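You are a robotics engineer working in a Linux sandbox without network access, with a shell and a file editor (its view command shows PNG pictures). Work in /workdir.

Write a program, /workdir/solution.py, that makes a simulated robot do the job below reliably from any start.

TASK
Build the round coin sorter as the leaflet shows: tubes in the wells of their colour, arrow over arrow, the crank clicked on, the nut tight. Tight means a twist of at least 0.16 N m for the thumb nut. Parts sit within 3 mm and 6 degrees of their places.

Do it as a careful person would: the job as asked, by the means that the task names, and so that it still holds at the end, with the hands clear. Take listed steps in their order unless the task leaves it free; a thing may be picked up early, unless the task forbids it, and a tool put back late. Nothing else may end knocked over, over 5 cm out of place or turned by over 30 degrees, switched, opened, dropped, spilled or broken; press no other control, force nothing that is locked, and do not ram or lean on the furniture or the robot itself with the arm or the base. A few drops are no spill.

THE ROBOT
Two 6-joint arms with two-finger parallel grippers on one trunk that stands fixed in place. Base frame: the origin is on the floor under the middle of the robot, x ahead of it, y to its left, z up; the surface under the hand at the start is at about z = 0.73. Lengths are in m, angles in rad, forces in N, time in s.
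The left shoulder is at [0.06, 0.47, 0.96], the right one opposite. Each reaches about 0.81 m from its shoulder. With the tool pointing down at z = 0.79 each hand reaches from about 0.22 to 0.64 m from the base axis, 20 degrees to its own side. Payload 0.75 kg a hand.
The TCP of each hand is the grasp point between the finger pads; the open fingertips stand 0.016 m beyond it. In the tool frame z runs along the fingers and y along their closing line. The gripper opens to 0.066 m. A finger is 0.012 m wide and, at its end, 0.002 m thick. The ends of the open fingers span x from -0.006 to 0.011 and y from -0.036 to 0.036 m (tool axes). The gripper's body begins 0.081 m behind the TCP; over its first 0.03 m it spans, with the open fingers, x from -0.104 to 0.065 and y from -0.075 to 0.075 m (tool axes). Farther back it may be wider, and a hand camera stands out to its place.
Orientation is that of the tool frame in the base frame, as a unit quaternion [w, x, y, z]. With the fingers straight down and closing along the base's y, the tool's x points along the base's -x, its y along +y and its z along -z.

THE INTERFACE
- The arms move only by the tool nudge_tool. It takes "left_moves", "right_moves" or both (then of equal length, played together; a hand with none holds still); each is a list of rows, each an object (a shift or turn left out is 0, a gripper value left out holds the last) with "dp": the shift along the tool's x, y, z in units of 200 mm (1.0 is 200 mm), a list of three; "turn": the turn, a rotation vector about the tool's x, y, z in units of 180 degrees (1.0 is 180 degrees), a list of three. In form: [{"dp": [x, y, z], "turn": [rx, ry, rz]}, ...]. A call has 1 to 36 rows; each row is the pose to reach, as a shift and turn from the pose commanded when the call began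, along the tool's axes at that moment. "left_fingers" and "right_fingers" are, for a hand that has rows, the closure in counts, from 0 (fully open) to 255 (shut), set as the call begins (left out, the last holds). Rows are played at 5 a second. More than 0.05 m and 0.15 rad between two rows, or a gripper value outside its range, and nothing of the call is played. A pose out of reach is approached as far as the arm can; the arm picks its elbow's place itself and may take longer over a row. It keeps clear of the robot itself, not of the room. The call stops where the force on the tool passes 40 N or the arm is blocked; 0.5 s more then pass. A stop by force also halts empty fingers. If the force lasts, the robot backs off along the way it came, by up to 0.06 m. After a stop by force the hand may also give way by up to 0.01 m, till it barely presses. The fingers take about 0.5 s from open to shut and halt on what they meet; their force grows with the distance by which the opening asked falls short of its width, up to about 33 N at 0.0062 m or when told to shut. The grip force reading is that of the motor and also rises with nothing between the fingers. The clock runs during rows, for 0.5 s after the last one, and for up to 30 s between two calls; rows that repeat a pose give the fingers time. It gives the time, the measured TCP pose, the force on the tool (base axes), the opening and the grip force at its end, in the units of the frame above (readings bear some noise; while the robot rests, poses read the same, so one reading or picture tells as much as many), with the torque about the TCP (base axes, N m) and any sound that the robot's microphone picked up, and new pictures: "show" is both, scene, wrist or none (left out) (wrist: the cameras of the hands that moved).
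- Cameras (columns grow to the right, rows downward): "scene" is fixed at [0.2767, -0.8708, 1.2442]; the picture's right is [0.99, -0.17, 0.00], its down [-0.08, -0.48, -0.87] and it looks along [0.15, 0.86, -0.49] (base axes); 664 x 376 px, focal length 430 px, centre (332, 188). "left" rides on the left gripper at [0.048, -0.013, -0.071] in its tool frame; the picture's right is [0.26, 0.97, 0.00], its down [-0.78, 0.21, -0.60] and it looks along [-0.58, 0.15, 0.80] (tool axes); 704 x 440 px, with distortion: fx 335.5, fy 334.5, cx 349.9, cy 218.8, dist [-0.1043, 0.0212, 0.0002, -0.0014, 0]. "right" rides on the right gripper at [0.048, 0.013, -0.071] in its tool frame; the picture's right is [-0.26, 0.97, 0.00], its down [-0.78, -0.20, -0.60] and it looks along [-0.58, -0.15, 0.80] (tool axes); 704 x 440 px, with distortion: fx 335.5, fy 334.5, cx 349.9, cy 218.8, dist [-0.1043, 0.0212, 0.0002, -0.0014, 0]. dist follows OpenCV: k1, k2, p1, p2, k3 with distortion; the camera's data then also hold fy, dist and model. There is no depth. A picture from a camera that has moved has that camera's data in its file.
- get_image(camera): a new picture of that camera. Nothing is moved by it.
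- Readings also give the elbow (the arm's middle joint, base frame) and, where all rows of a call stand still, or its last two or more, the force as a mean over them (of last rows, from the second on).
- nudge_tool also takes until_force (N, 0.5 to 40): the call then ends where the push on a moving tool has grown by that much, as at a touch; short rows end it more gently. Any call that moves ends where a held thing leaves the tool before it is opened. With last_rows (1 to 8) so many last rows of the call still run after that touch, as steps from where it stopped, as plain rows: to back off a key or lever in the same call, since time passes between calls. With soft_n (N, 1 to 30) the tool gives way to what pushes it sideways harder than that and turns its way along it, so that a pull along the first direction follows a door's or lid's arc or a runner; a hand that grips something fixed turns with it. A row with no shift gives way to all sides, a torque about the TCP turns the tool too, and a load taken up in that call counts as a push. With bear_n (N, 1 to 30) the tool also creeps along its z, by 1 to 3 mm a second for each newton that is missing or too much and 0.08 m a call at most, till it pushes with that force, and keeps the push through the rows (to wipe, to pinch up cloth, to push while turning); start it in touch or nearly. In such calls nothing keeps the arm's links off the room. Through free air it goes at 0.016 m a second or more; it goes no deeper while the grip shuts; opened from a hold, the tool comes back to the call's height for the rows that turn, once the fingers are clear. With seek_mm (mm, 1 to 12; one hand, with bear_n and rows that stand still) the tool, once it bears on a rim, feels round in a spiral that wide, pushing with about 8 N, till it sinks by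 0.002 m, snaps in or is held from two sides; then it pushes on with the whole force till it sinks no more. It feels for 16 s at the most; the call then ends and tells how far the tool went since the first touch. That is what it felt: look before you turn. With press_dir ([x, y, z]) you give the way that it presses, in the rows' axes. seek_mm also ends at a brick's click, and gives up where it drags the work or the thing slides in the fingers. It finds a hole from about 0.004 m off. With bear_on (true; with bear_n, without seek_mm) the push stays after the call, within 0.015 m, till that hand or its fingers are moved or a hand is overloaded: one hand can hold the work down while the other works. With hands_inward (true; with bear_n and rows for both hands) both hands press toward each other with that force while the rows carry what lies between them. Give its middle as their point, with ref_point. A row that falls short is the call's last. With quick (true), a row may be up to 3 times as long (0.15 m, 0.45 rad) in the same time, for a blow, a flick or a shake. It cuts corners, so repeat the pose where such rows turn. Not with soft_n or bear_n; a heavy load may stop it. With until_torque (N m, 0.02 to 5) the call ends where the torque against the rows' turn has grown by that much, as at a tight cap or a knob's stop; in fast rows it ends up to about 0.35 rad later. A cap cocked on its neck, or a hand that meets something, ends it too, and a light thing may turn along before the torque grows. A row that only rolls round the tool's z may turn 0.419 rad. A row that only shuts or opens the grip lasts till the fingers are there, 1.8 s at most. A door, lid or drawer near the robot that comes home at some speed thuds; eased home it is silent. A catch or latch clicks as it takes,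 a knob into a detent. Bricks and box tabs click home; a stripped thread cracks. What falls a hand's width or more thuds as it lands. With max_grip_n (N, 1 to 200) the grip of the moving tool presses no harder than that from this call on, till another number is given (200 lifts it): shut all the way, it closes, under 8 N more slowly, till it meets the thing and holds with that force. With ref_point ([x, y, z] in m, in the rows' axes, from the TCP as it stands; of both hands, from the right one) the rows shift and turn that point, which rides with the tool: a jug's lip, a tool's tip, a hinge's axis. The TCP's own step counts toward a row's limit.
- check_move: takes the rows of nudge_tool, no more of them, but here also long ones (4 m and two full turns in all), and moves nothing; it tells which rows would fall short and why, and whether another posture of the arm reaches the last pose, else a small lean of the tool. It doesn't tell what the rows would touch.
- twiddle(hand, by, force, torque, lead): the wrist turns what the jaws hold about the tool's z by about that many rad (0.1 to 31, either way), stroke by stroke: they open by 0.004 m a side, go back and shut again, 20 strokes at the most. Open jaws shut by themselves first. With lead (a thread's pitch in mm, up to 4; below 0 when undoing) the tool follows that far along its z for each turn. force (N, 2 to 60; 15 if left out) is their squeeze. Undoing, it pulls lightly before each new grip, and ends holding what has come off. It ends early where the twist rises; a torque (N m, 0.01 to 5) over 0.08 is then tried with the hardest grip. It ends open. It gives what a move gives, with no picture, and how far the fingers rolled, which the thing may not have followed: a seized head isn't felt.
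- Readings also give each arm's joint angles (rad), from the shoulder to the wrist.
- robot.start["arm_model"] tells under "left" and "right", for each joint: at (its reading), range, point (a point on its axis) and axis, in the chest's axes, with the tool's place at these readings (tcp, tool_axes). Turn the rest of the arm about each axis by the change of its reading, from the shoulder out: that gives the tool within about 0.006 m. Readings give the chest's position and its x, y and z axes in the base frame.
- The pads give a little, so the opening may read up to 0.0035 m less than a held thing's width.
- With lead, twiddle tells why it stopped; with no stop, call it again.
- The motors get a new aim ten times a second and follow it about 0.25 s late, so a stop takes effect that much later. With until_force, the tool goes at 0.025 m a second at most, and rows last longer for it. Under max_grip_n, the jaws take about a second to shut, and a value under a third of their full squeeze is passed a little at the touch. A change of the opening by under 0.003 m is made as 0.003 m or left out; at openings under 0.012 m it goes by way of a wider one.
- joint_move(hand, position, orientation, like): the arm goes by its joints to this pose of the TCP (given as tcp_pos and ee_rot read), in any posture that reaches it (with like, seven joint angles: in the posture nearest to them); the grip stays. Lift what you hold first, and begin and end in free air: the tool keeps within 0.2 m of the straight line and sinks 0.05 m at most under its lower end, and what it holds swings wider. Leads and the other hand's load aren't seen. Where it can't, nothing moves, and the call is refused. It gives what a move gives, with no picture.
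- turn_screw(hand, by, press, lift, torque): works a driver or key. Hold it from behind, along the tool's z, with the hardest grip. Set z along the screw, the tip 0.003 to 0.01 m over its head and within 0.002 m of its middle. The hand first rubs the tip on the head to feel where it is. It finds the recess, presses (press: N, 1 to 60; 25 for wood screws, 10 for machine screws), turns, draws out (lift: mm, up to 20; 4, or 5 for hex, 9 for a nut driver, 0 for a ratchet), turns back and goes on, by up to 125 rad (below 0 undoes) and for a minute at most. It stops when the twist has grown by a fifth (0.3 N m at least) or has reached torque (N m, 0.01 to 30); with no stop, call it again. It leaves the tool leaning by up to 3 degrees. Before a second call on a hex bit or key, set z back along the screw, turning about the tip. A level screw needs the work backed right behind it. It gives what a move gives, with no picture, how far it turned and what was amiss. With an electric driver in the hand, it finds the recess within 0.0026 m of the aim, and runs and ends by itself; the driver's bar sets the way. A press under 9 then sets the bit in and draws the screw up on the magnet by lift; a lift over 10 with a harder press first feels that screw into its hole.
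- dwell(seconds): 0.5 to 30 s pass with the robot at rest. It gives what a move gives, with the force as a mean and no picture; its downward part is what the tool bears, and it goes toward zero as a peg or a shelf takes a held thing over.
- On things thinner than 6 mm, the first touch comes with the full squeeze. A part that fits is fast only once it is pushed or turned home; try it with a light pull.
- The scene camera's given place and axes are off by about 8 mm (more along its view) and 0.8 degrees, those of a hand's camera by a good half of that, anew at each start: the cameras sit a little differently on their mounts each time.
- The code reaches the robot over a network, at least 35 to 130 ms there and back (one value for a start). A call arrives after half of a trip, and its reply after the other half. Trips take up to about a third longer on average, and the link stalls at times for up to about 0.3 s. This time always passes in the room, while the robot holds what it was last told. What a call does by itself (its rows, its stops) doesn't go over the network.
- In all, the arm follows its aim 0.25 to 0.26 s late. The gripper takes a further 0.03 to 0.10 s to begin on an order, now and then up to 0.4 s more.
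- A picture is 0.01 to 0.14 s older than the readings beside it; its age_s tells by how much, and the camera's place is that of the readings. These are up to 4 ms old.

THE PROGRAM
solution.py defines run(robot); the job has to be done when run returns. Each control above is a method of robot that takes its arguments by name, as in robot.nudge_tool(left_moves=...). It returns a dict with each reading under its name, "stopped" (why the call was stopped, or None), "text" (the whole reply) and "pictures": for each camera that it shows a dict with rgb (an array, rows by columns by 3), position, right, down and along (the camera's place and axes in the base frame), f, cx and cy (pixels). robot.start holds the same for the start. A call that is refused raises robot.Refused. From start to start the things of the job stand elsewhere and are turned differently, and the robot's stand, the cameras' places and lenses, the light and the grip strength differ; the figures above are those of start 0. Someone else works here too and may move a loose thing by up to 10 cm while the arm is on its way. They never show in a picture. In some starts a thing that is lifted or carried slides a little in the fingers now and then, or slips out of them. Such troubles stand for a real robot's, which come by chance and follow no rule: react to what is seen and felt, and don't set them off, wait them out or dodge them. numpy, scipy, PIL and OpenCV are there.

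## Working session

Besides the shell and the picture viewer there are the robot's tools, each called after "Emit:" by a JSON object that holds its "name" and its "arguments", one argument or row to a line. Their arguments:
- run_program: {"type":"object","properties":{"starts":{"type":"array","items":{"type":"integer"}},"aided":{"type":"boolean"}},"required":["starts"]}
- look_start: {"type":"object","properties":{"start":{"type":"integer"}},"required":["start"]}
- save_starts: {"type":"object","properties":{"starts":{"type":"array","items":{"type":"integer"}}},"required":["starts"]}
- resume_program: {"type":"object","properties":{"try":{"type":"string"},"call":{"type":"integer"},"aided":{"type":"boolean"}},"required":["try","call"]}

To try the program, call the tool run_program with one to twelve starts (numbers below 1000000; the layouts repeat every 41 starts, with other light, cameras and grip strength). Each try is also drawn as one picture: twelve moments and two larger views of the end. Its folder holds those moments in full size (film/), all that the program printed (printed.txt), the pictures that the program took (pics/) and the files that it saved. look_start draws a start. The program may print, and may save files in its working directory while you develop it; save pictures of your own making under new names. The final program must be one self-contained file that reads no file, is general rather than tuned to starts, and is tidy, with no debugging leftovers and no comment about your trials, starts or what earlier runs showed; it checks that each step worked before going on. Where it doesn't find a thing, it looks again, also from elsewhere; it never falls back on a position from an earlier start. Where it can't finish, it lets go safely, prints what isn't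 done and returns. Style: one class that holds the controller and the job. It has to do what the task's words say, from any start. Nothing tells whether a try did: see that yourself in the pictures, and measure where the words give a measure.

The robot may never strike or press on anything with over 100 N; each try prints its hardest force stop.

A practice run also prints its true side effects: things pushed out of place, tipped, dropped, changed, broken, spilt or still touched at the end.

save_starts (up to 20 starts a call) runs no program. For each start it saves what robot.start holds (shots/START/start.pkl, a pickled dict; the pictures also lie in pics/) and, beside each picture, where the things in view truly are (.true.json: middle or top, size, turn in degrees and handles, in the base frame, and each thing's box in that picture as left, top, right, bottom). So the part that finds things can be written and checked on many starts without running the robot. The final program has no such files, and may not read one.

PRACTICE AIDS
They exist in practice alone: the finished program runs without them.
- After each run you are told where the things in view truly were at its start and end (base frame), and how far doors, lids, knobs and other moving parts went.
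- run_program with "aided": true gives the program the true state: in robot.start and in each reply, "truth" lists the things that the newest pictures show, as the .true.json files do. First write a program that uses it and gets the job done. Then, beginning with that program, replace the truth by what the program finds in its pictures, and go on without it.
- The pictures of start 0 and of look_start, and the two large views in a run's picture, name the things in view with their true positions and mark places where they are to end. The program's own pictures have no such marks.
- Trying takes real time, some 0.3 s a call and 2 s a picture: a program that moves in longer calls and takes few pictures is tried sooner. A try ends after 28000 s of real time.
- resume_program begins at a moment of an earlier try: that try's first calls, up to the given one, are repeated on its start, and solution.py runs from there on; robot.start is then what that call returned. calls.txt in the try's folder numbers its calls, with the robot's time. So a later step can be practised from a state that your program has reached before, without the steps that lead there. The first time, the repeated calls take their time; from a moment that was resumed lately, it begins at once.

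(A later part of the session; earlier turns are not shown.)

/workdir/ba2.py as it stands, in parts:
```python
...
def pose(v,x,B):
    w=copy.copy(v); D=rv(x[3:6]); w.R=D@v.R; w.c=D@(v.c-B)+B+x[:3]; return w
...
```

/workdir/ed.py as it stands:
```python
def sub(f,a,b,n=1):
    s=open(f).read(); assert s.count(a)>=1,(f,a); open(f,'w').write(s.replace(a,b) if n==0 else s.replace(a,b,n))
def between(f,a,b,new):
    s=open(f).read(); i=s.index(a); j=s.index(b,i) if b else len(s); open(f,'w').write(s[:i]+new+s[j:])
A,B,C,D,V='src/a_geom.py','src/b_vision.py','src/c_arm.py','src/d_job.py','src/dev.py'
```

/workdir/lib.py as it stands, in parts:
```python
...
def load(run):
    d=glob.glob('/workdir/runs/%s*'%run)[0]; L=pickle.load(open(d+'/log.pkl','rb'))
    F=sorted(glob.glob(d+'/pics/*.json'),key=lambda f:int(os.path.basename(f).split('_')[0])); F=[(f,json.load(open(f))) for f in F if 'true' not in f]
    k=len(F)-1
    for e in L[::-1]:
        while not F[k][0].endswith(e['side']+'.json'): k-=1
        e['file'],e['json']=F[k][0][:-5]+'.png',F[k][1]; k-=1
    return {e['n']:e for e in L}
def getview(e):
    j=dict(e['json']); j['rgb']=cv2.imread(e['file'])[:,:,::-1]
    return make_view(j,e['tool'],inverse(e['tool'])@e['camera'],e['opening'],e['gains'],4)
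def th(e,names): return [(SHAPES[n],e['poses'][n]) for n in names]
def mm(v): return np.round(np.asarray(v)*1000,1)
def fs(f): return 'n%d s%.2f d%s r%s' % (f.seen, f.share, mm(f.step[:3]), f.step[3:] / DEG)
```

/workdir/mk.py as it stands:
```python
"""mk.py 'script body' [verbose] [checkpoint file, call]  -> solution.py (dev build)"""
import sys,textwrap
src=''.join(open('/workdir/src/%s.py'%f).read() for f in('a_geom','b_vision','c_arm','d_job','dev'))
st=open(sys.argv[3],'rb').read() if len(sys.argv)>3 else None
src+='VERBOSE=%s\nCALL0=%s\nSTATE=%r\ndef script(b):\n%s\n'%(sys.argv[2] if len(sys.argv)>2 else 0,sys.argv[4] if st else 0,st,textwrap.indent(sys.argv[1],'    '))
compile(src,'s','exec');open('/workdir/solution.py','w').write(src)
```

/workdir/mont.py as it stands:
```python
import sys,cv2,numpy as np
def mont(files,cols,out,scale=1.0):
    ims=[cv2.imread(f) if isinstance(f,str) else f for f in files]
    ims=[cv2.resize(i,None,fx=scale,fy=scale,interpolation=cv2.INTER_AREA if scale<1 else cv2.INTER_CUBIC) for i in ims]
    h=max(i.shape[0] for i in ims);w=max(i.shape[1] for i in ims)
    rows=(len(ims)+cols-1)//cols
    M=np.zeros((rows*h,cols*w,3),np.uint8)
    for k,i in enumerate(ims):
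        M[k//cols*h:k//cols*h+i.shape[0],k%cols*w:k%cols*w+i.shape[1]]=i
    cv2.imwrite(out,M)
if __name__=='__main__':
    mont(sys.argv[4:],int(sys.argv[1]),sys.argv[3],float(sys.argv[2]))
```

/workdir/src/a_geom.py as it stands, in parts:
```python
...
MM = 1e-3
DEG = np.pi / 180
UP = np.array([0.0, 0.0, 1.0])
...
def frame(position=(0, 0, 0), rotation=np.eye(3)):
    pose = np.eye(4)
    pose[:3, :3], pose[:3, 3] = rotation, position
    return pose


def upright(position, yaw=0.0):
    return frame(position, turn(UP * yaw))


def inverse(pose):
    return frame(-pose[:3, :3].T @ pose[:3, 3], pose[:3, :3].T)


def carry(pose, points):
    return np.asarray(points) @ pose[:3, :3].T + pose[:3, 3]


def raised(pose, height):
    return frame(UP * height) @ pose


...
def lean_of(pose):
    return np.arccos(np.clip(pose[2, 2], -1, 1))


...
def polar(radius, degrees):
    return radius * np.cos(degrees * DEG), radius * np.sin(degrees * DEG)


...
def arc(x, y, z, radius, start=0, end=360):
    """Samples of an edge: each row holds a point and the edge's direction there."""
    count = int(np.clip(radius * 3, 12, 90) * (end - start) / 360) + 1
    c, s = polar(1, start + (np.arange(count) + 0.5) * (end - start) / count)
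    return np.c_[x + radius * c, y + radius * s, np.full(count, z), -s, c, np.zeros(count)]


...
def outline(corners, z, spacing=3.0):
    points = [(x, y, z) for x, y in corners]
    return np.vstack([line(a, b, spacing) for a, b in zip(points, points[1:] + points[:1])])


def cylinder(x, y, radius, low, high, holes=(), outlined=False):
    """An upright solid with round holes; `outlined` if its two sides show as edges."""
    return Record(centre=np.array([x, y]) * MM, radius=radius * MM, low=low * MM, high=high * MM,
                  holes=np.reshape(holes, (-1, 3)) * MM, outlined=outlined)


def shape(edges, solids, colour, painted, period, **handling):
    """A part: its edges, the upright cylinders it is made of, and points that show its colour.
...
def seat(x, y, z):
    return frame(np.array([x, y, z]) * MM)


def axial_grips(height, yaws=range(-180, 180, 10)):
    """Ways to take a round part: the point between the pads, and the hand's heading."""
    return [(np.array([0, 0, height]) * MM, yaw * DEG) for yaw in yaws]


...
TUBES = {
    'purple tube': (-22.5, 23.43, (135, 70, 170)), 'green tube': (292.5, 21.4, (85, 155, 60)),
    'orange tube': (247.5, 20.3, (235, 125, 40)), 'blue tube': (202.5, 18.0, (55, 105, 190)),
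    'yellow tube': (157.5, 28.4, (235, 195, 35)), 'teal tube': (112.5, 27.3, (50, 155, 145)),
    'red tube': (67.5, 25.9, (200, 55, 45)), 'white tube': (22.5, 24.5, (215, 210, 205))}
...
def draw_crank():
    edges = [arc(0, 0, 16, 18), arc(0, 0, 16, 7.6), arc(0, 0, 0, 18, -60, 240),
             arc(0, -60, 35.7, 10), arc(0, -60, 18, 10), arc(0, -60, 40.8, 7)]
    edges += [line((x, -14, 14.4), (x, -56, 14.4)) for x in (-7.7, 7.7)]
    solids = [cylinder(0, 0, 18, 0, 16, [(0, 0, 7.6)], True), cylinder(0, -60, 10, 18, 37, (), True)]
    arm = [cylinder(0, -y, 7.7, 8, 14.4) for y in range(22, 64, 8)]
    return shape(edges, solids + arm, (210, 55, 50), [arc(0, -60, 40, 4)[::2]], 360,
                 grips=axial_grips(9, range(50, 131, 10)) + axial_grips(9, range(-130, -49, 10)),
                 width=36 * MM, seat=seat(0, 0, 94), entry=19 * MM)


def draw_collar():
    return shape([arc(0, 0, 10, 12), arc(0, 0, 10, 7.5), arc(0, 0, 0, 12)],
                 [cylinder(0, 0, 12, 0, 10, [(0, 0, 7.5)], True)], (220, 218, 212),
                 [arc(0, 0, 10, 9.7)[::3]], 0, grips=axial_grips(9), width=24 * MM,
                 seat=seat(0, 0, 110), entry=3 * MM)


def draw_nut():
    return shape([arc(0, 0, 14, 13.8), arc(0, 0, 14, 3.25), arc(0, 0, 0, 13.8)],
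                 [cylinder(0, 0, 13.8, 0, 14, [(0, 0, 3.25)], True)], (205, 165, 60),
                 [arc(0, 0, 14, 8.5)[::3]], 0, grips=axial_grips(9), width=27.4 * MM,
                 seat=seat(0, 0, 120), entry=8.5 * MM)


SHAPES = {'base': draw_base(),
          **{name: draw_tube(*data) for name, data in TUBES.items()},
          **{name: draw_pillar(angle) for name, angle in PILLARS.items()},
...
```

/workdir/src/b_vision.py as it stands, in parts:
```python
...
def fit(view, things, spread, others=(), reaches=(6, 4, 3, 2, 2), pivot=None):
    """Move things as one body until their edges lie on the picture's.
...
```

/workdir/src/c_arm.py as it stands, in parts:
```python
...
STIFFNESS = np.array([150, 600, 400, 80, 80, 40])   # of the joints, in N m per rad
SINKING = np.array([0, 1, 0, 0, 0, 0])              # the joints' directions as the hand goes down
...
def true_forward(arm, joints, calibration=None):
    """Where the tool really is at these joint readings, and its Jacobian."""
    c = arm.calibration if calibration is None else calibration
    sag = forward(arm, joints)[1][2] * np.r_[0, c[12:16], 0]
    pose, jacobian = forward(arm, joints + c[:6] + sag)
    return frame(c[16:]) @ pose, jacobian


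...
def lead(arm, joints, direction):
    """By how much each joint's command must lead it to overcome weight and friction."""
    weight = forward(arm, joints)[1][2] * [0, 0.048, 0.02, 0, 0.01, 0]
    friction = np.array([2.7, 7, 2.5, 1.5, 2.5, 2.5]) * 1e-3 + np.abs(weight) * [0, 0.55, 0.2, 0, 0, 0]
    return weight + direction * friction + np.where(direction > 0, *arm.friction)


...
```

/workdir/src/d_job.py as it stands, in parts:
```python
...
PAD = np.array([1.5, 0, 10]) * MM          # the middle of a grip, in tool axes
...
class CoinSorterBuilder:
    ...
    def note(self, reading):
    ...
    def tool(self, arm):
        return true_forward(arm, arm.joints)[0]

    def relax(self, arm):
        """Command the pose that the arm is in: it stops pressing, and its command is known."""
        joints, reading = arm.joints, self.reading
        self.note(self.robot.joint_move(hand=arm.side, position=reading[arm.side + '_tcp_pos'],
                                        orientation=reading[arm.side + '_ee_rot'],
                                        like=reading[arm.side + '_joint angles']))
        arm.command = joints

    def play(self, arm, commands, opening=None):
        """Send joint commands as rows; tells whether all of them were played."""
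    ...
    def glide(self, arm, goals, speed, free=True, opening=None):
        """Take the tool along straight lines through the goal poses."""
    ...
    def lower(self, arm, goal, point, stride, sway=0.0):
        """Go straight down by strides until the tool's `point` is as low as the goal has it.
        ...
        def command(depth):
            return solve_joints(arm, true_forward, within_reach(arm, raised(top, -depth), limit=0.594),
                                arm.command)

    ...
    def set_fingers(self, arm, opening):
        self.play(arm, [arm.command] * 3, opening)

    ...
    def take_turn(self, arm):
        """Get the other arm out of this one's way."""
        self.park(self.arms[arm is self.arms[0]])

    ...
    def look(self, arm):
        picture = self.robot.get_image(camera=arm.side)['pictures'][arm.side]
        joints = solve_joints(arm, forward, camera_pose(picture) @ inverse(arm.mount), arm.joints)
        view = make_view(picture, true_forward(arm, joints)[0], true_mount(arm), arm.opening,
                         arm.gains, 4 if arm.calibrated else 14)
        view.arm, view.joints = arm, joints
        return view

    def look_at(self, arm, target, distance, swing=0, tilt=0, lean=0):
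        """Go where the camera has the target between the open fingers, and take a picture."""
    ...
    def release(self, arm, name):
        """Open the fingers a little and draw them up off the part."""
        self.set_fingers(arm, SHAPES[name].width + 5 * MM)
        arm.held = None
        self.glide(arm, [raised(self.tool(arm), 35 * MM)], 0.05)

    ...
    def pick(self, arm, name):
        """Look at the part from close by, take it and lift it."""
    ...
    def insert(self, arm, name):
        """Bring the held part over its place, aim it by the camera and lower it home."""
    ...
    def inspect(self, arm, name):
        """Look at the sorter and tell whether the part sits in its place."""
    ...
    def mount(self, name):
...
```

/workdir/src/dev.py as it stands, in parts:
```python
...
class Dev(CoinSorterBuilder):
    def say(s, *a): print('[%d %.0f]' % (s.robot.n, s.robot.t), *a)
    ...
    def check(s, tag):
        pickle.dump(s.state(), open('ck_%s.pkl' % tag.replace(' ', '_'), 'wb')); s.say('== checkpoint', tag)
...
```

View /workdir/v/m.png

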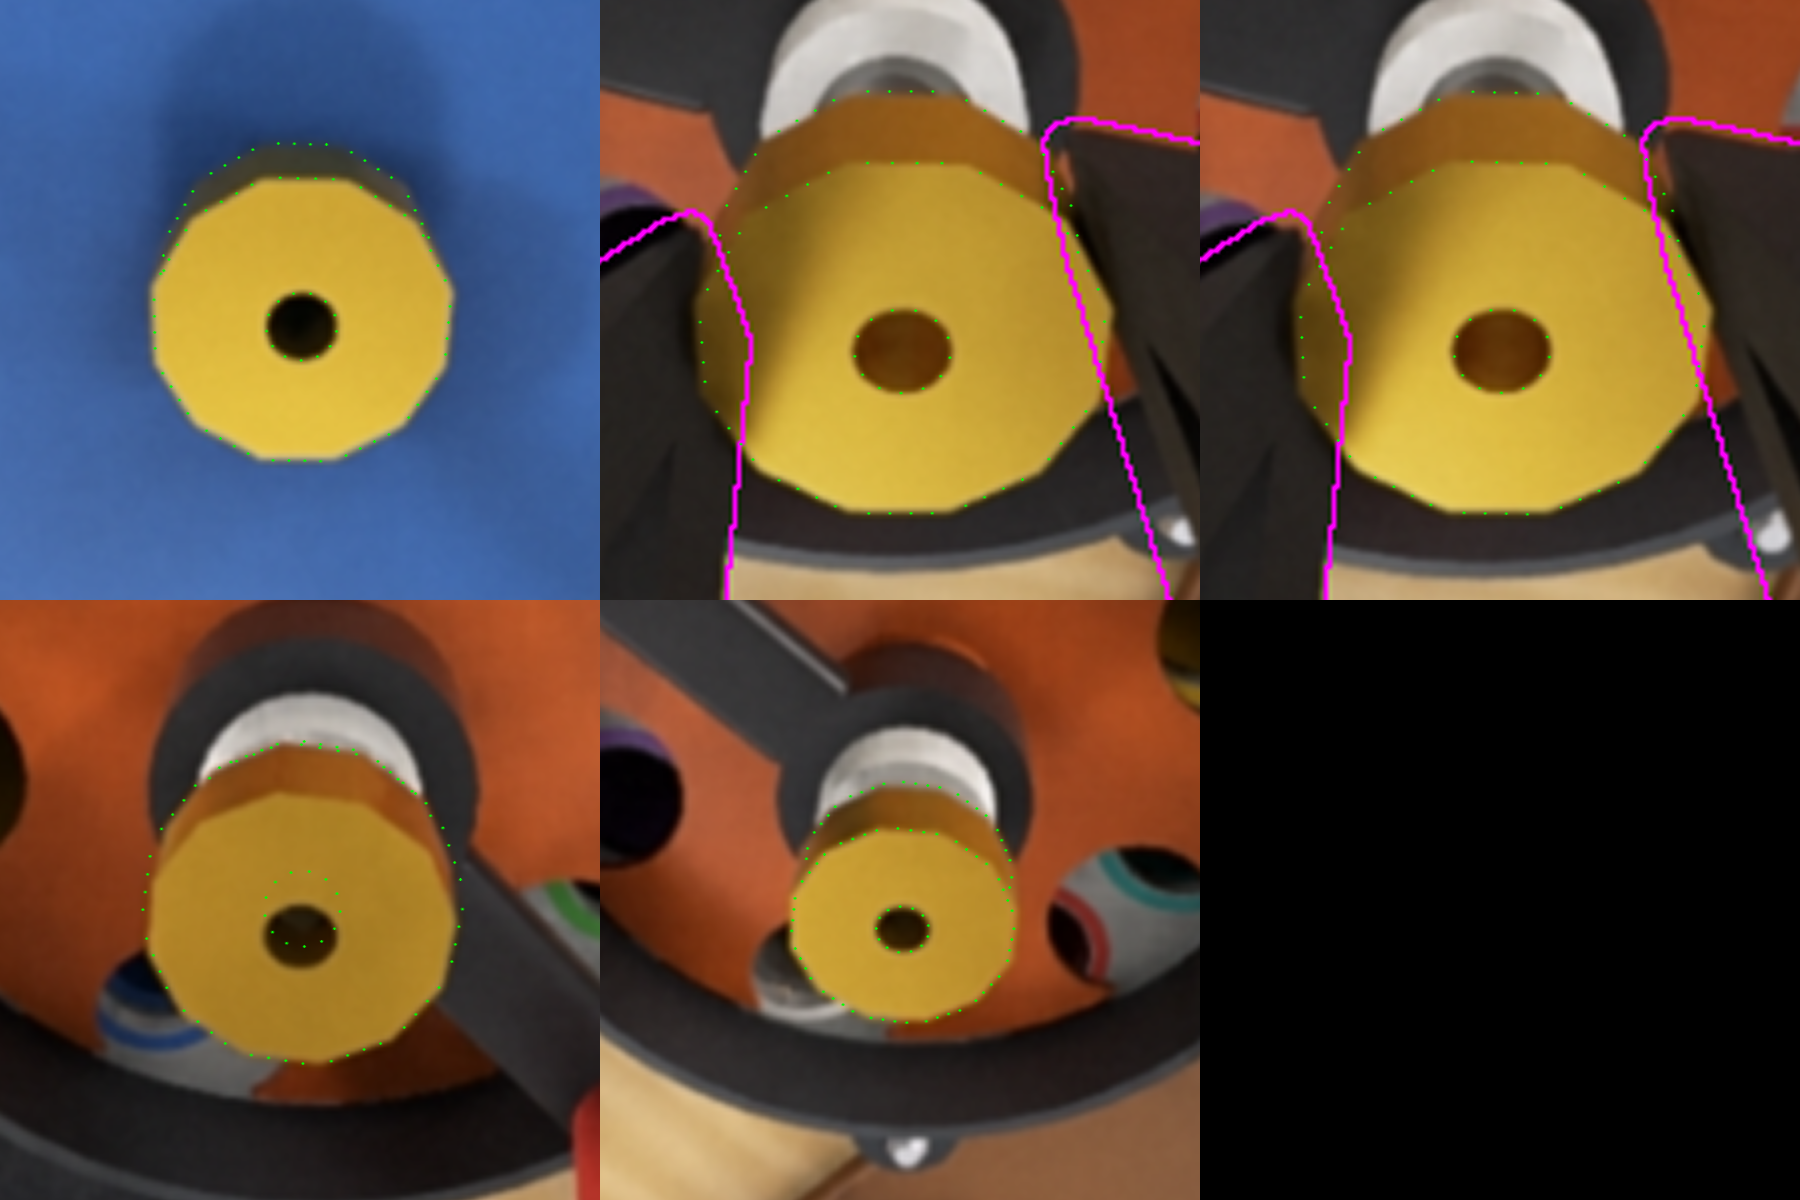

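```bash
cd /workdir && cat > t4.py <<'E'
from lib import *
L=load('013')
def nut(R,H,r):
    P=[polar(R,a) for a in range(0,360,30)]
    return shape([outline(P,H,1.0),arc(0,0,H,r),outline(P,0,1.0)],[cylinder(0,0,R-.35,0,H,[(0,0,r)],False)],(205,165,60),[arc(0,0,14,8.5)[::3]],30)
spread = np.r_[3 * MM, 3 * MM, 5 * MM, 3 * DEG, 3 * DEG, 5 * DEG]
for n in (508,516,551,557,563):
    e=L[n]; v=getview(e)
    p=e['poses']['thumb nut'] if n==508 else v.tool@e['grip'] if n in(516,551) else e['poses']['gauge plate']@frame(UP*57*MM)
    pl=e['poses']['gauge plate']
    if n>508:
      f=fit(v,th(e,['gauge plate','hopper ring','coin wheel','crank']),np.r_[2*MM,2*MM,2*MM,.002,.002,.02],th(e,TUBES),pivot=carry(pl,[0,0,.05])); print(n,'sorter',fs(f)); pl=f.pose
    for R,H in ((14,12),(14,11),(14,10),(14.25,12),(14.25,11),(14.5,12),(14.5,11),(14.5,10)):
        F=[fit(v,[(nut(R,H,3.25*R/14),p@upright((0,0,0),y*DEG))],spread,reaches=(10,7,5,3,2,2)) for y in range(0,30,5)]
        g=max(F,key=lambda f:f.share); print(n,R,H,'%.2f'%g.share,'foot',mm(g.pose[:3,3]),'axis',g.pose[:2,2]/DEG, 'in tool', mm((inverse(v.tool)@g.pose)[:3,3]),'on plate',mm((inverse(pl)@g.pose)[:3,3])+[0,0,64])
E
python3 t4.py
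```

```text
508 14 12 0.90 foot [ 510.  -428.1  736.5] axis [-1.11 -0.22] in tool [ 1.4  1.7 56.8] on plate [ 185.8 -416.4  -15.4]
508 14 11 0.89 foot [ 509.6 -428.3  738. ] axis [-0.07  0.14] in tool [ 1.8  1.8 55.3] on plate [ 185.4 -416.6  -13.9]
508 14 10 0.89 foot [ 509.3 -428.4  739.4] axis [0.84 0.54] in tool [ 2.1  1.9 53.9] on plate [ 185.1 -416.7  -12.4]
508 14.25 12 0.89 foot [ 510.7 -427.9  734.5] axis [-0.92 -0.15] in tool [ 0.6  1.6 58.8] on plate [ 186.5 -416.1  -17.3]
508 14.25 11 0.89 foot [ 510.3 -428.   736. ] axis [0.12 0.23] in tool [ 1.   1.7 57.3] on plate [ 186.1 -416.3  -15.8]
508 14.5 12 0.90 foot [ 511.5 -427.6  732.5] axis [-0.72 -0.12] in tool [-0.1  1.4 60.8] on plate [ 187.2 -415.8  -19.3]
508 14.5 11 0.90 foot [ 511.1 -427.8  734.1] axis [0.22 0.48] in tool [ 0.3  1.5 59.2] on plate [ 186.8 -416.1  -17.8]
508 14.5 10 0.90 foot [ 510.7 -427.9  735.5] axis [1.19 0.77] in tool [ 0.6  1.6 57.8] on plate [ 186.5 -416.2  -16.3]
516 sorter n580 s0.59 d[-0.1  0.2  0. ] r[-0.08 -0.12 -0.05]
516 14 12 0.93 foot [349.2  -0.9 891.4] axis [-1.2  -0.38] in tool [ 1.2  0.2 15.8] on plate [ -0.4   0.3 138.9]
516 14 11 0.97 foot [348.5  -1.  893.2] axis [ 0.18 -0.13] in tool [ 1.9  0.4 14. ] on plate [ -1.2   0.1 140.8]
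516 14 10 0.28 foot [353.   -0.9 878.7] axis [-9.96 -1.47] in tool [-2.2 -1.5 28.5] on plate [  3.3   0.5 126.2]
516 14.25 12 0.95 foot [349.9  -0.7 890.2] axis [-0.93 -0.26] in tool [ 0.5  0.  17. ] on plate [  0.2   0.5 137.7]
516 14.25 11 0.98 foot [349.2  -0.9 892. ] axis [ 0.4  -0.08] in tool [ 1.2  0.2 15.2] on plate [ -0.5   0.3 139.6]
516 14.5 12 0.95 foot [350.6  -0.5 889.1] axis [-0.57 -0.22] in tool [-0.2 -0.1 18.2] on plate [  0.8   0.7 136.6]
516 14.5 11 0.93 foot [349.9  -0.7 890.8] axis [ 0.49 -0.09] in tool [ 0.5  0.1 16.4] on plate [  0.2   0.5 138.3]
516 14.5 10 0.64 foot [349.9  -0.7 893.1] axis [-19.14  -5.17] in tool [ 0.5  0.1 14.1] on plate [  0.2   0.5 140.6]
551 sorter n614 s0.57 d[-0.   0.2  0. ] r[-0.14 -0.15  0.06]
551 14 12 0.97 foot [349.   -0.6 897.7] axis [ 1.7  -0.23] in tool [ 1.2  0.2 15.8] on plate [ -1.   -0.6 145.3]
551 14 11 0.97 foot [348.4  -0.7 899.5] axis [ 2.89 -0.21] in tool [ 1.9  0.4 14.1] on plate [ -1.6  -0.7 147. ]
551 14 10 0.98 foot [347.9  -0.8 901.2] axis [3.93 0.01] in tool [ 2.4  0.5 12.4] on plate [ -2.1  -0.9 148.7]
551 14.25 12 0.97 foot [349.6  -0.4 896.5] axis [ 1.91 -0.25] in tool [ 0.5 -0.  17. ] on plate [ -0.4  -0.3 144. ]
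551 14.25 11 0.97 foot [349.   -0.5 898.3] axis [ 3.14 -0.13] in tool [ 1.2  0.2 15.2] on plate [ -1.   -0.5 145.8]
551 14.5 12 0.97 foot [350.3  -0.2 895.2] axis [ 2.14 -0.23] in tool [-0.2 -0.2 18.2] on plate [  0.2  -0.1 142.8]
551 14.5 11 0.97 foot [349.6  -0.4 897. ] axis [ 3.34 -0.1 ] in tool [ 0.5  0.  16.4] on plate [ -0.4  -0.3 144.6]
551 14.5 10 0.93 foot [349.3  -0.5 898.5] axis [4.09 0.16] in tool [ 0.9  0.1 14.9] on plate [ -0.7  -0.4 146.1]
557 sorter n720 s0.49 d[-0.6 -2.5  0.2] r[0.06 0.24 0.38]
557 14 12 0.69 foot [349.9  -2.  878. ] axis [14.62 14.51] in tool [-5.5 -1.5 44.4] on plate [  0.3   0.6 125.3]
557 14 11 0.68 foot [350.1  -1.7 878.9] axis [14.51 14.52] in tool [-5.2 -1.5 43.5] on plate [  0.5   0.8 126.2]
557 14 10 0.69 foot [350.4  -1.5 879.8] axis [14.66 14.31] in tool [-4.9 -1.4 42.6] on plate [  0.7   1.1 127.1]
557 14.25 12 0.68 foot [349.1  -2.7 876.2] axis [14.63 14.5 ] in tool [-6.4 -1.7 46.3] on plate [ -0.4  -0.1 123.5]
557 14.25 11 0.68 foot [349.4  -2.4 877.1] axis [14.46 14.5 ] in tool [-6.1 -1.7 45.4] on plate [ -0.1   0.1 124.4]
557 14.5 12 0.68 foot [348.4  -3.4 874.3] axis [14.58 14.56] in tool [-7.3 -2.  48.2] on plate [ -1.1  -0.9 121.6]
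557 14.5 11 0.68 foot [348.7  -3.1 875.3] axis [14.53 14.48] in tool [-6.9 -1.9 47.2] on plate [ -0.8  -0.6 122.6]
557 14.5 10 0.70 foot [348.8  -2.9 876. ] axis [14.71 13.64] in tool [-6.7 -1.9 46.5] on plate [ -0.7  -0.4 123.4]
563 sorter n841 s0.57 d[-0.8 -2.1 -0.1] r[0.07 0.01 0.32]
563 14 12 0.95 foot [349.7  -1.3 873.1] axis [-1.04 -1.55] in tool [-37.4 -16.4  77. ] on plate [  0.4   0.9 120.8]
563 14 11 0.96 foot [348.8  -2.2 875.5] axis [-0.08 -0.51] in tool [-36.3 -16.1  74.6] on plate [ -0.5   0.  123.1]
563 14 10 0.96 foot [348.1  -2.8 877.6] axis [0.85 0.42] in tool [-35.3 -15.8  72.5] on plate [ -1.2  -0.7 125.3]
563 14.25 12 0.95 foot [350.8  -0.5 871. ] axis [-0.82 -1.32] in tool [-38.7 -16.8  79.1] on plate [  1.4   1.8 118.6]
563 14.25 11 0.96 foot [349.8  -1.3 873.3] axis [ 0.22 -0.32] in tool [-37.6 -16.4  76.8] on plate [  0.5   0.9 121. ]
563 14.5 12 0.96 foot [351.8   0.4 868.9] axis [-0.61 -1.1 ] in tool [-40.  -17.2  81.3] on plate [  2.3   2.7 116.5]
563 14.5 11 0.96 foot [350.9  -0.4 871.2] axis [ 0.35 -0.04] in tool [-38.8 -16.9  78.9] on plate [  1.5   1.8 118.9]
563 14.5 10 0.99 foot [350.1  -1.1 873.5] axis [1.28 0.72] in tool [-37.8 -16.6  76.7] on plate [  0.7   1.1 121.1]
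```

```bash
cd /workdir && python3 -c "
import cv2,glob,numpy as np
from mont import mont
def c(f,x,y,r=35): return cv2.resize(cv2.imread(f)[y-r:y+r,x-r:x+r],(560,560),interpolation=cv2.INTER_CUBIC)
P='runs/003_start0/pics/'
mont([c(P+'016_right.png',490,356),c(P+'015_right.png',384,405),c(P+'014_right.png',366,276),c(P+'010_right.png',74,140),c(P+'000_scene.png',423,316,18),c('runs/013_start0/film/'+sorted(__import__('os').listdir('runs/013_start0/film'))[-1],300,160,60)],3,'v/m.png')"; ls runs/013_start0/film
```

```text
00_657s.png
01_694s.png
02_694s.png
03_731s.png
04_772s.png
05_814s.png
06_814s.png
07_857s.png
08_904s.png
09_971s.png
10_971s.png
11_986s.png
```

View /workdir/v/m.png

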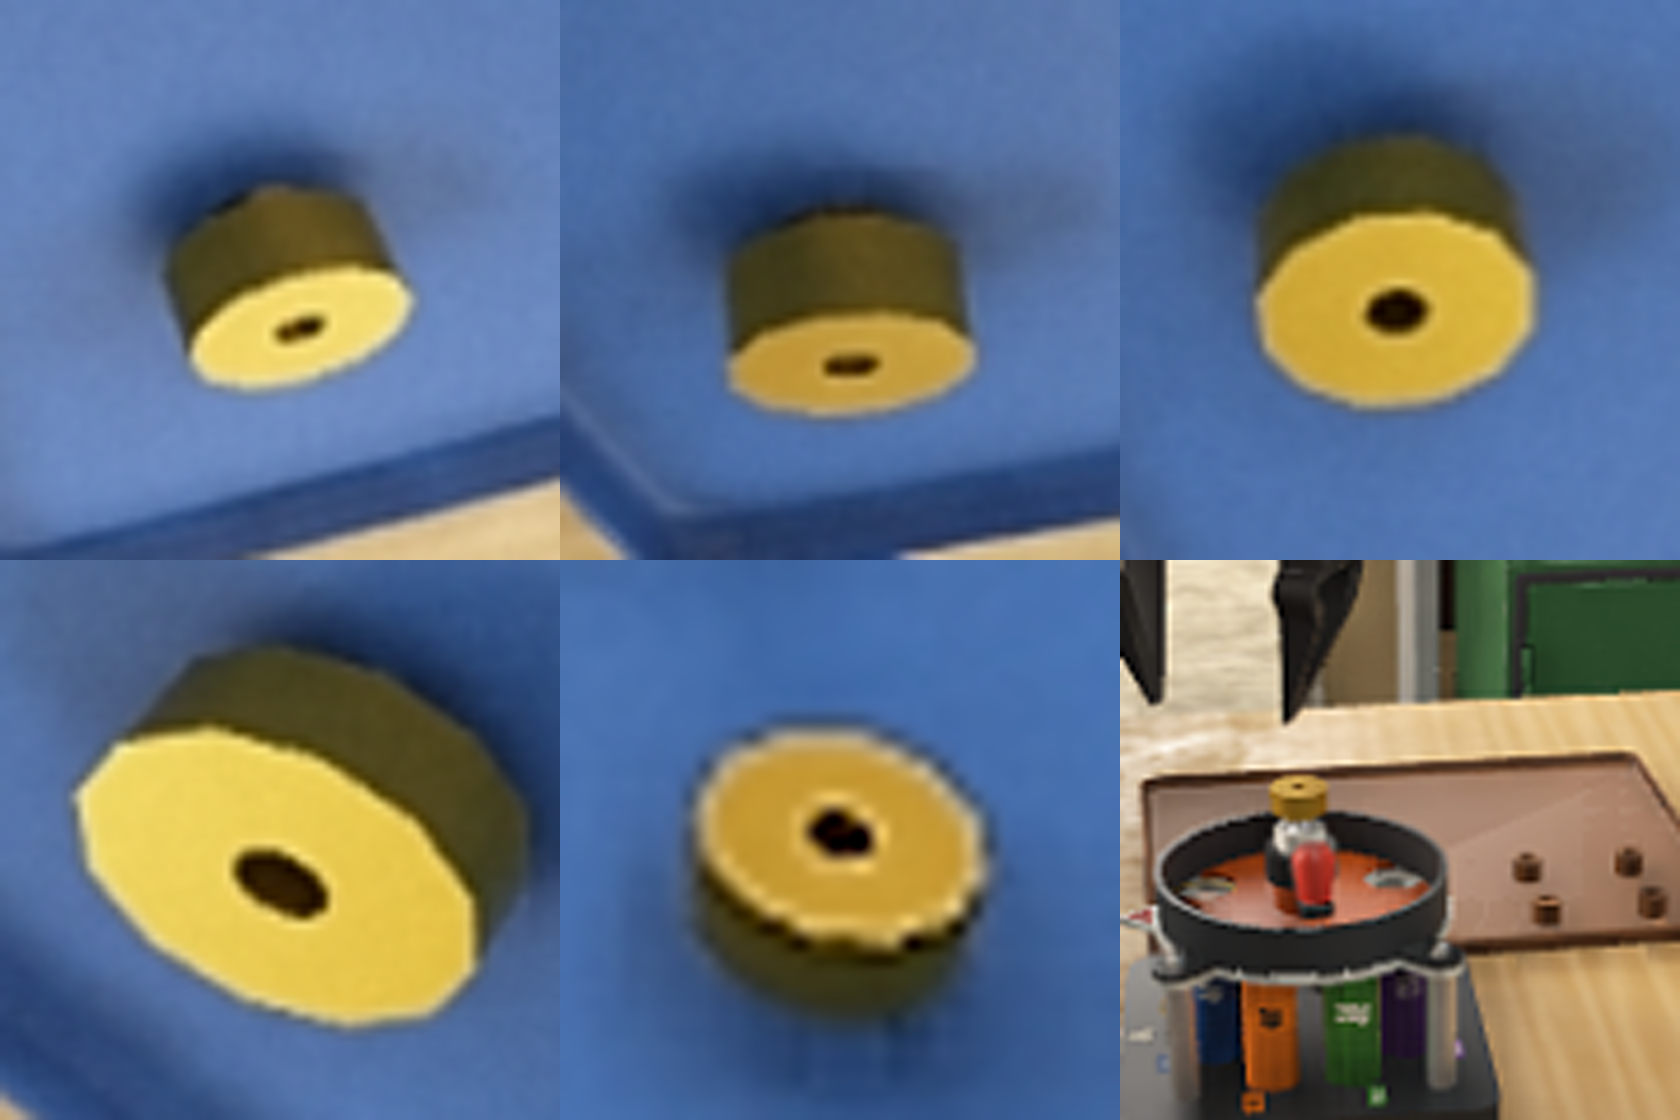

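```bash
cd /workdir && cat > e1.py <<'E'
from ed import *
sub(A,"width=36 * MM, seat=seat(0, 0, 94), entry=19 * MM)","width=36 * MM, seat=seat(0, 0, 87), entry=26 * MM)")
sub(A,"seat=seat(0, 0, 110), entry=3 * MM)","seat=seat(0, 0, 103), entry=10 * MM)")
between(A,"def draw_nut():","SHAPES = ",'''def draw_nut():
    corners = [polar(14.1, a) for a in range(0, 360, 30)]
    return shape([outline(corners, 14.5, 1), arc(0, 0, 14.5, 3.25), outline(corners, 3.5, 1)],
                 [cylinder(0, 0, 13.75, 3.5, 14.5, [(0, 0, 3.25)])], (205, 165, 60),
                 [arc(0, 0, 14.5, 8.5)[::3]], 30, grips=axial_grips(9, range(-165, 180, 30)),
                 width=27.4 * MM, seat=seat(0, 0, 120), entry=8.5 * MM)


''')
E
python3 e1.py; cat > x1.py <<'E'
r=b.arms[0]; R=b.robot
def rep(tag):
    t=b.reading; p=inverse(b.poses['gauge plate'])@b.tool(r)@r.grip
    b.say(tag,mm(p[:3,3])+[0,0,64],'lean %.1f'%(lean_of(p)/DEG),'q6 %.3f'%r.joints[5],'F',t['right_contact_force'],t.get('right_mean force'),'T',t['right_wrist_torque'],'op',t['right_opening'],[ (k,t[k]) for k in t if not k.startswith(('left','right','chest')) and k not in('text','t','pictures') and t[k]])
b.take_turn(r)
while not b.pick(r,'crank'): pass
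b.insert(r,'crank'); rep('inserted')
give=true_forward(r,r.joints)[1][2]/STIFFNESS; rest=r.joints+lead(r,r.joints,SINKING)
for f in (5,10,15,20,25,30,35,40,45,50):
    ok=b.play(r,[rest-give*f]*3); rep('press %d'%f)
    if not ok: break
b.relax(r); rep('relaxed'); b.look(r)
b.note(R.nudge_tool(right_moves=[{}]*15,bear_n=30)); rep('bear'); print(b.reading['text'][-500:])
b.relax(r); rep('relaxed'); b.look(r)
top=b.tool(r)
b.glide(r,[raised(top,6*MM)],0.02,free=False); rep('pulled'); b.look(r)
b.lower(r,top,PAD,4*MM); rep('back')
b.release(r,'crank'); b.inspect(r,'crank'); b.built.append('crank')
b.mount('collar')
b.check('nut')
p=b.poses['thumb nut'][:3,3]
for sw,ti in ((0,35),(80,20),(-80,20)): b.look_at(r,p,0.13,sw,ti)
while not b.pick(r,'thumb nut'): pass
b.insert(r,'thumb nut'); rep('inserted'); b.check('nut_on')
def roll(to,step,**k):
    n=int(abs(to-r.command[5])/step)+1; d=to-r.command[5]
    b.note(R.nudge_tool(right_moves=[{'turn':[0,0,float(d*min(i,n)/n/np.pi)]} for i in range(1,n+2)],**k))
    r.command=r.command+[0,0,0,0,0,d]
    if b.reading['stopped']: b.relax(r)
print(r.axes[5], r.tool[:3,2])
for k in range(12):
    roll(2.8,0.3,until_torque=0.1); rep('turned %d'%k)
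    if b.reading['stopped']: 
        for j in range(14):
            roll(r.command[5]+0.04,0.3); rep('  tighten')
            if abs(b.reading['right_wrist_torque'][2])>0.3: break
        if abs(b.reading['right_wrist_torque'][2])>0.3: break
    b.set_fingers(r,0.038); roll(-2.8,0.4); b.look(r); b.set_fingers(r,0); rep('regrip')
b.relax(r); rep('end'); b.look(r)
b.release(r,'thumb nut'); b.inspect(r,'thumb nut')
E
python3 mk.py "$(cat x1.py)" 1 runs/012_start0/ck_crank.pkl 445
```

```text
(no output)
```

Emit:
{"name": "resume_program", "arguments": {
  "try": "012_start0",
  "call": 445
}}

```text
start 0: the program ran to its end; ended at 1019 s after 159 calls; force stops 0; side effects: none; picture: runs/014_start0/film.png
truly, at the start (base frame, m): round coin sorter base middle [0.474, -0.06, 0.741], turned -90.0 degrees; five pence tube middle [0.4, 0.278, 0.771], turned -90.0 degrees; one penny tube middle [0.32, 0.344, 0.771], turned -90.0 degrees; twenty pence tube middle [0.4, 0.146, 0.771], turned -90.0 degrees; one pound tube middle [0.32, 0.212, 0.771], turned -90.0 degrees; ten pence tube middle [0.4, 0.344, 0.771], turned -90.0 degrees; two pence tube middle [0.32, 0.278, 0.771], turned -90.0 degrees; fifty pence tube middle [0.32, 0.146, 0.771], turned -90.0 degrees; two pound tube middle [0.4, 0.212, 0.771], turned -90.0 degrees; pillar middle [0.505, 0.2, 0.78], turned -90.0 degrees; pillar middle [0.57, 0.2, 0.78], turned -90.0 degrees; pillar middle [0.505, 0.14, 0.78], turned -90.0 degrees; pillar middle [0.57, 0.14, 0.78], turned -90.0 degrees; gauge plate middle [0.508, -0.288, 0.766], turned -90.0 degrees; hopper ring middle [0.334, -0.39, 0.746], turned -90.0 degrees; coin wheel middle [0.54, 0.307, 0.747], turned -90.0 degrees
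truly, at the end (base frame, m): round coin sorter base middle [0.348, -0.003, 0.741], turned -93.0 degrees; five pence tube middle [0.302, -0.021, 0.773], turned -93.0 degrees; one penny tube middle [0.329, -0.051, 0.773], turned -93.0 degrees; twenty pence tube middle [0.368, -0.052, 0.773], turned -92.0 degrees; one pound tube middle [0.397, -0.025, 0.773], turned -89.0 degrees; ten pence tube middle [0.399, 0.015, 0.773], turned -91.0 degrees; two pence tube middle [0.373, 0.044, 0.773], turned -97.0 degrees; fifty pence tube middle [0.334, 0.045, 0.773], turned -93.0 degrees; two pound tube middle [0.304, 0.019, 0.773], turned -94.0 degrees; pillar middle [0.41, -0.068, 0.784], turned -109.0 degrees; pillar middle [0.286, -0.063, 0.784], turned -81.0 degrees; pillar middle [0.416, 0.056, 0.784], turned -81.0 degrees; pillar middle [0.291, 0.061, 0.784], turned -81.0 degrees; gauge plate middle [0.338, 0.005, 0.862], turned -95.0 degrees; hopper ring middle [0.347, 0.005, 0.846], turned -95.0 degrees; coin wheel middle [0.346, 0.005, 0.847], turned -90.0 degrees
lean 0.3 q6 -2.797 F [-9.9, -17.6, -0.3] [-6.5, -11.2, 0.66] T [0.37, -0.15, 0.0] op 0.027 []
[563 966] turned 6 [  0.3   2.4 112.3] lean 0.4 q6 2.799 F [0.2, -1.1, 0.7] None T [-0.26, 0.2, -0.01] op 0.027 []
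[567 972] regrip [  2.1   1.7 113.6] lean 0.1 q6 -2.796 F [6.2, 9.5, 6.6] [5.38, 8.88, 5.37] T [-0.42, 0.29, -0.07] op 0.0263 []
   !! stopped 568 stopped in row 8 (right hand): the torque grew by the amount asked; the commanded pose is now the measured one
[569 976] turned 7 [  1.1  -0.7 114. ] lean 0.4 q6 -0.977 F [-0.5, -2.0, 6.7] None T [0.11, 0.01, -0.04] op 0.0263 []
[573 981] regrip [  1.3  -0.1 106.7] lean 0.8 q6 -2.799 F [3.5, 6.4, 6.6] [2.18, 4.06, 4.95] T [-0.44, 0.04, -0.1] op 0.0266 []
   !! stopped 574 stopped in row 2 (right hand): the torque grew by the amount asked; the commanded pose is now the measured one
[575 983] turned 8 [  1.1  -0.6 107. ] lean 0.9 q6 -2.716 F [-1.2, -4.1, 6.4] None T [0.04, -0.01, -0.04] op 0.0263 []
[579 987] regrip [  0.1  -1.6 100.4] lean 1.4 q6 -2.800 F [6.3, 9.6, 7.8] [3.13, 5.57, 6.28] T [-0.23, 0.35, -0.09] op 0.0244 []
   !! stopped 580 stopped in row 3 (right hand): the torque grew by the amount asked; the commanded pose is now the measured one
[581 989] turned 9 [ -0.9  -1.4 100.6] lean 1.6 q6 -2.615 F [-1.5, -3.4, 6.5] None T [0.05, -0.01, -0.06] op 0.0237 []
[585 993] regrip [-0.2 -1.8 99.9] lean 1.7 q6 -2.796 F [6.0, 8.3, 11.2] [5.23, 7.81, 10.15] T [-0.29, 0.25, -0.13] op 0.0244 []
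   !! stopped 586 stopped in row 2 (right hand): the torque grew by the amount asked; the commanded pose is now the measured one
[587 995] turned 10 [ -1.   -1.4 100.6] lean 1.6 q6 -2.718 F [-2.1, -2.8, 7.5] None T [0.07, 0.0, -0.06] op 0.0237 []
[591 999] regrip [ -0.5  -1.5 100. ] lean 1.7 q6 -2.793 F [1.1, 1.0, 7.9] [0.04, -0.42, 6.9] T [0.2, 0.17, -0.11] op 0.0241 []
   !! stopped 592 stopped in row 2 (right hand): the torque grew by the amount asked; the commanded pose is now the measured one
[593 1001] turned 11 [ -1.1  -1.2 100.5] lean 1.5 q6 -2.714 F [-1.6, -2.7, 5.3] None T [0.09, -0.01, -0.07] op 0.0237 []
[597 1005] regrip [-1.1 -0.4 99.8] lean 1.4 q6 -2.789 F [1.1, 1.9, 8.5] [2.0, 2.63, 8.38] T [0.12, 0.12, -0.16] op 0.0241 []
[598 1006] end [-1.1 -0.4 99.8] lean 1.4 q6 -2.789 F [-0.8, -2.0, 7.3] None T [0.01, 0.08, -0.05] op 0.0241 []
[604 1019]   sorter n873 s0.20 d[ 1.1  0.2 -0. ] r[-0.   0.1  0.1]
[604 1019] INSPECT thumb nut False [0.4 0.  0.8] [-0.1  0.2 -2.2]
[604 1019] == checkpoint end
real 1055 s
```

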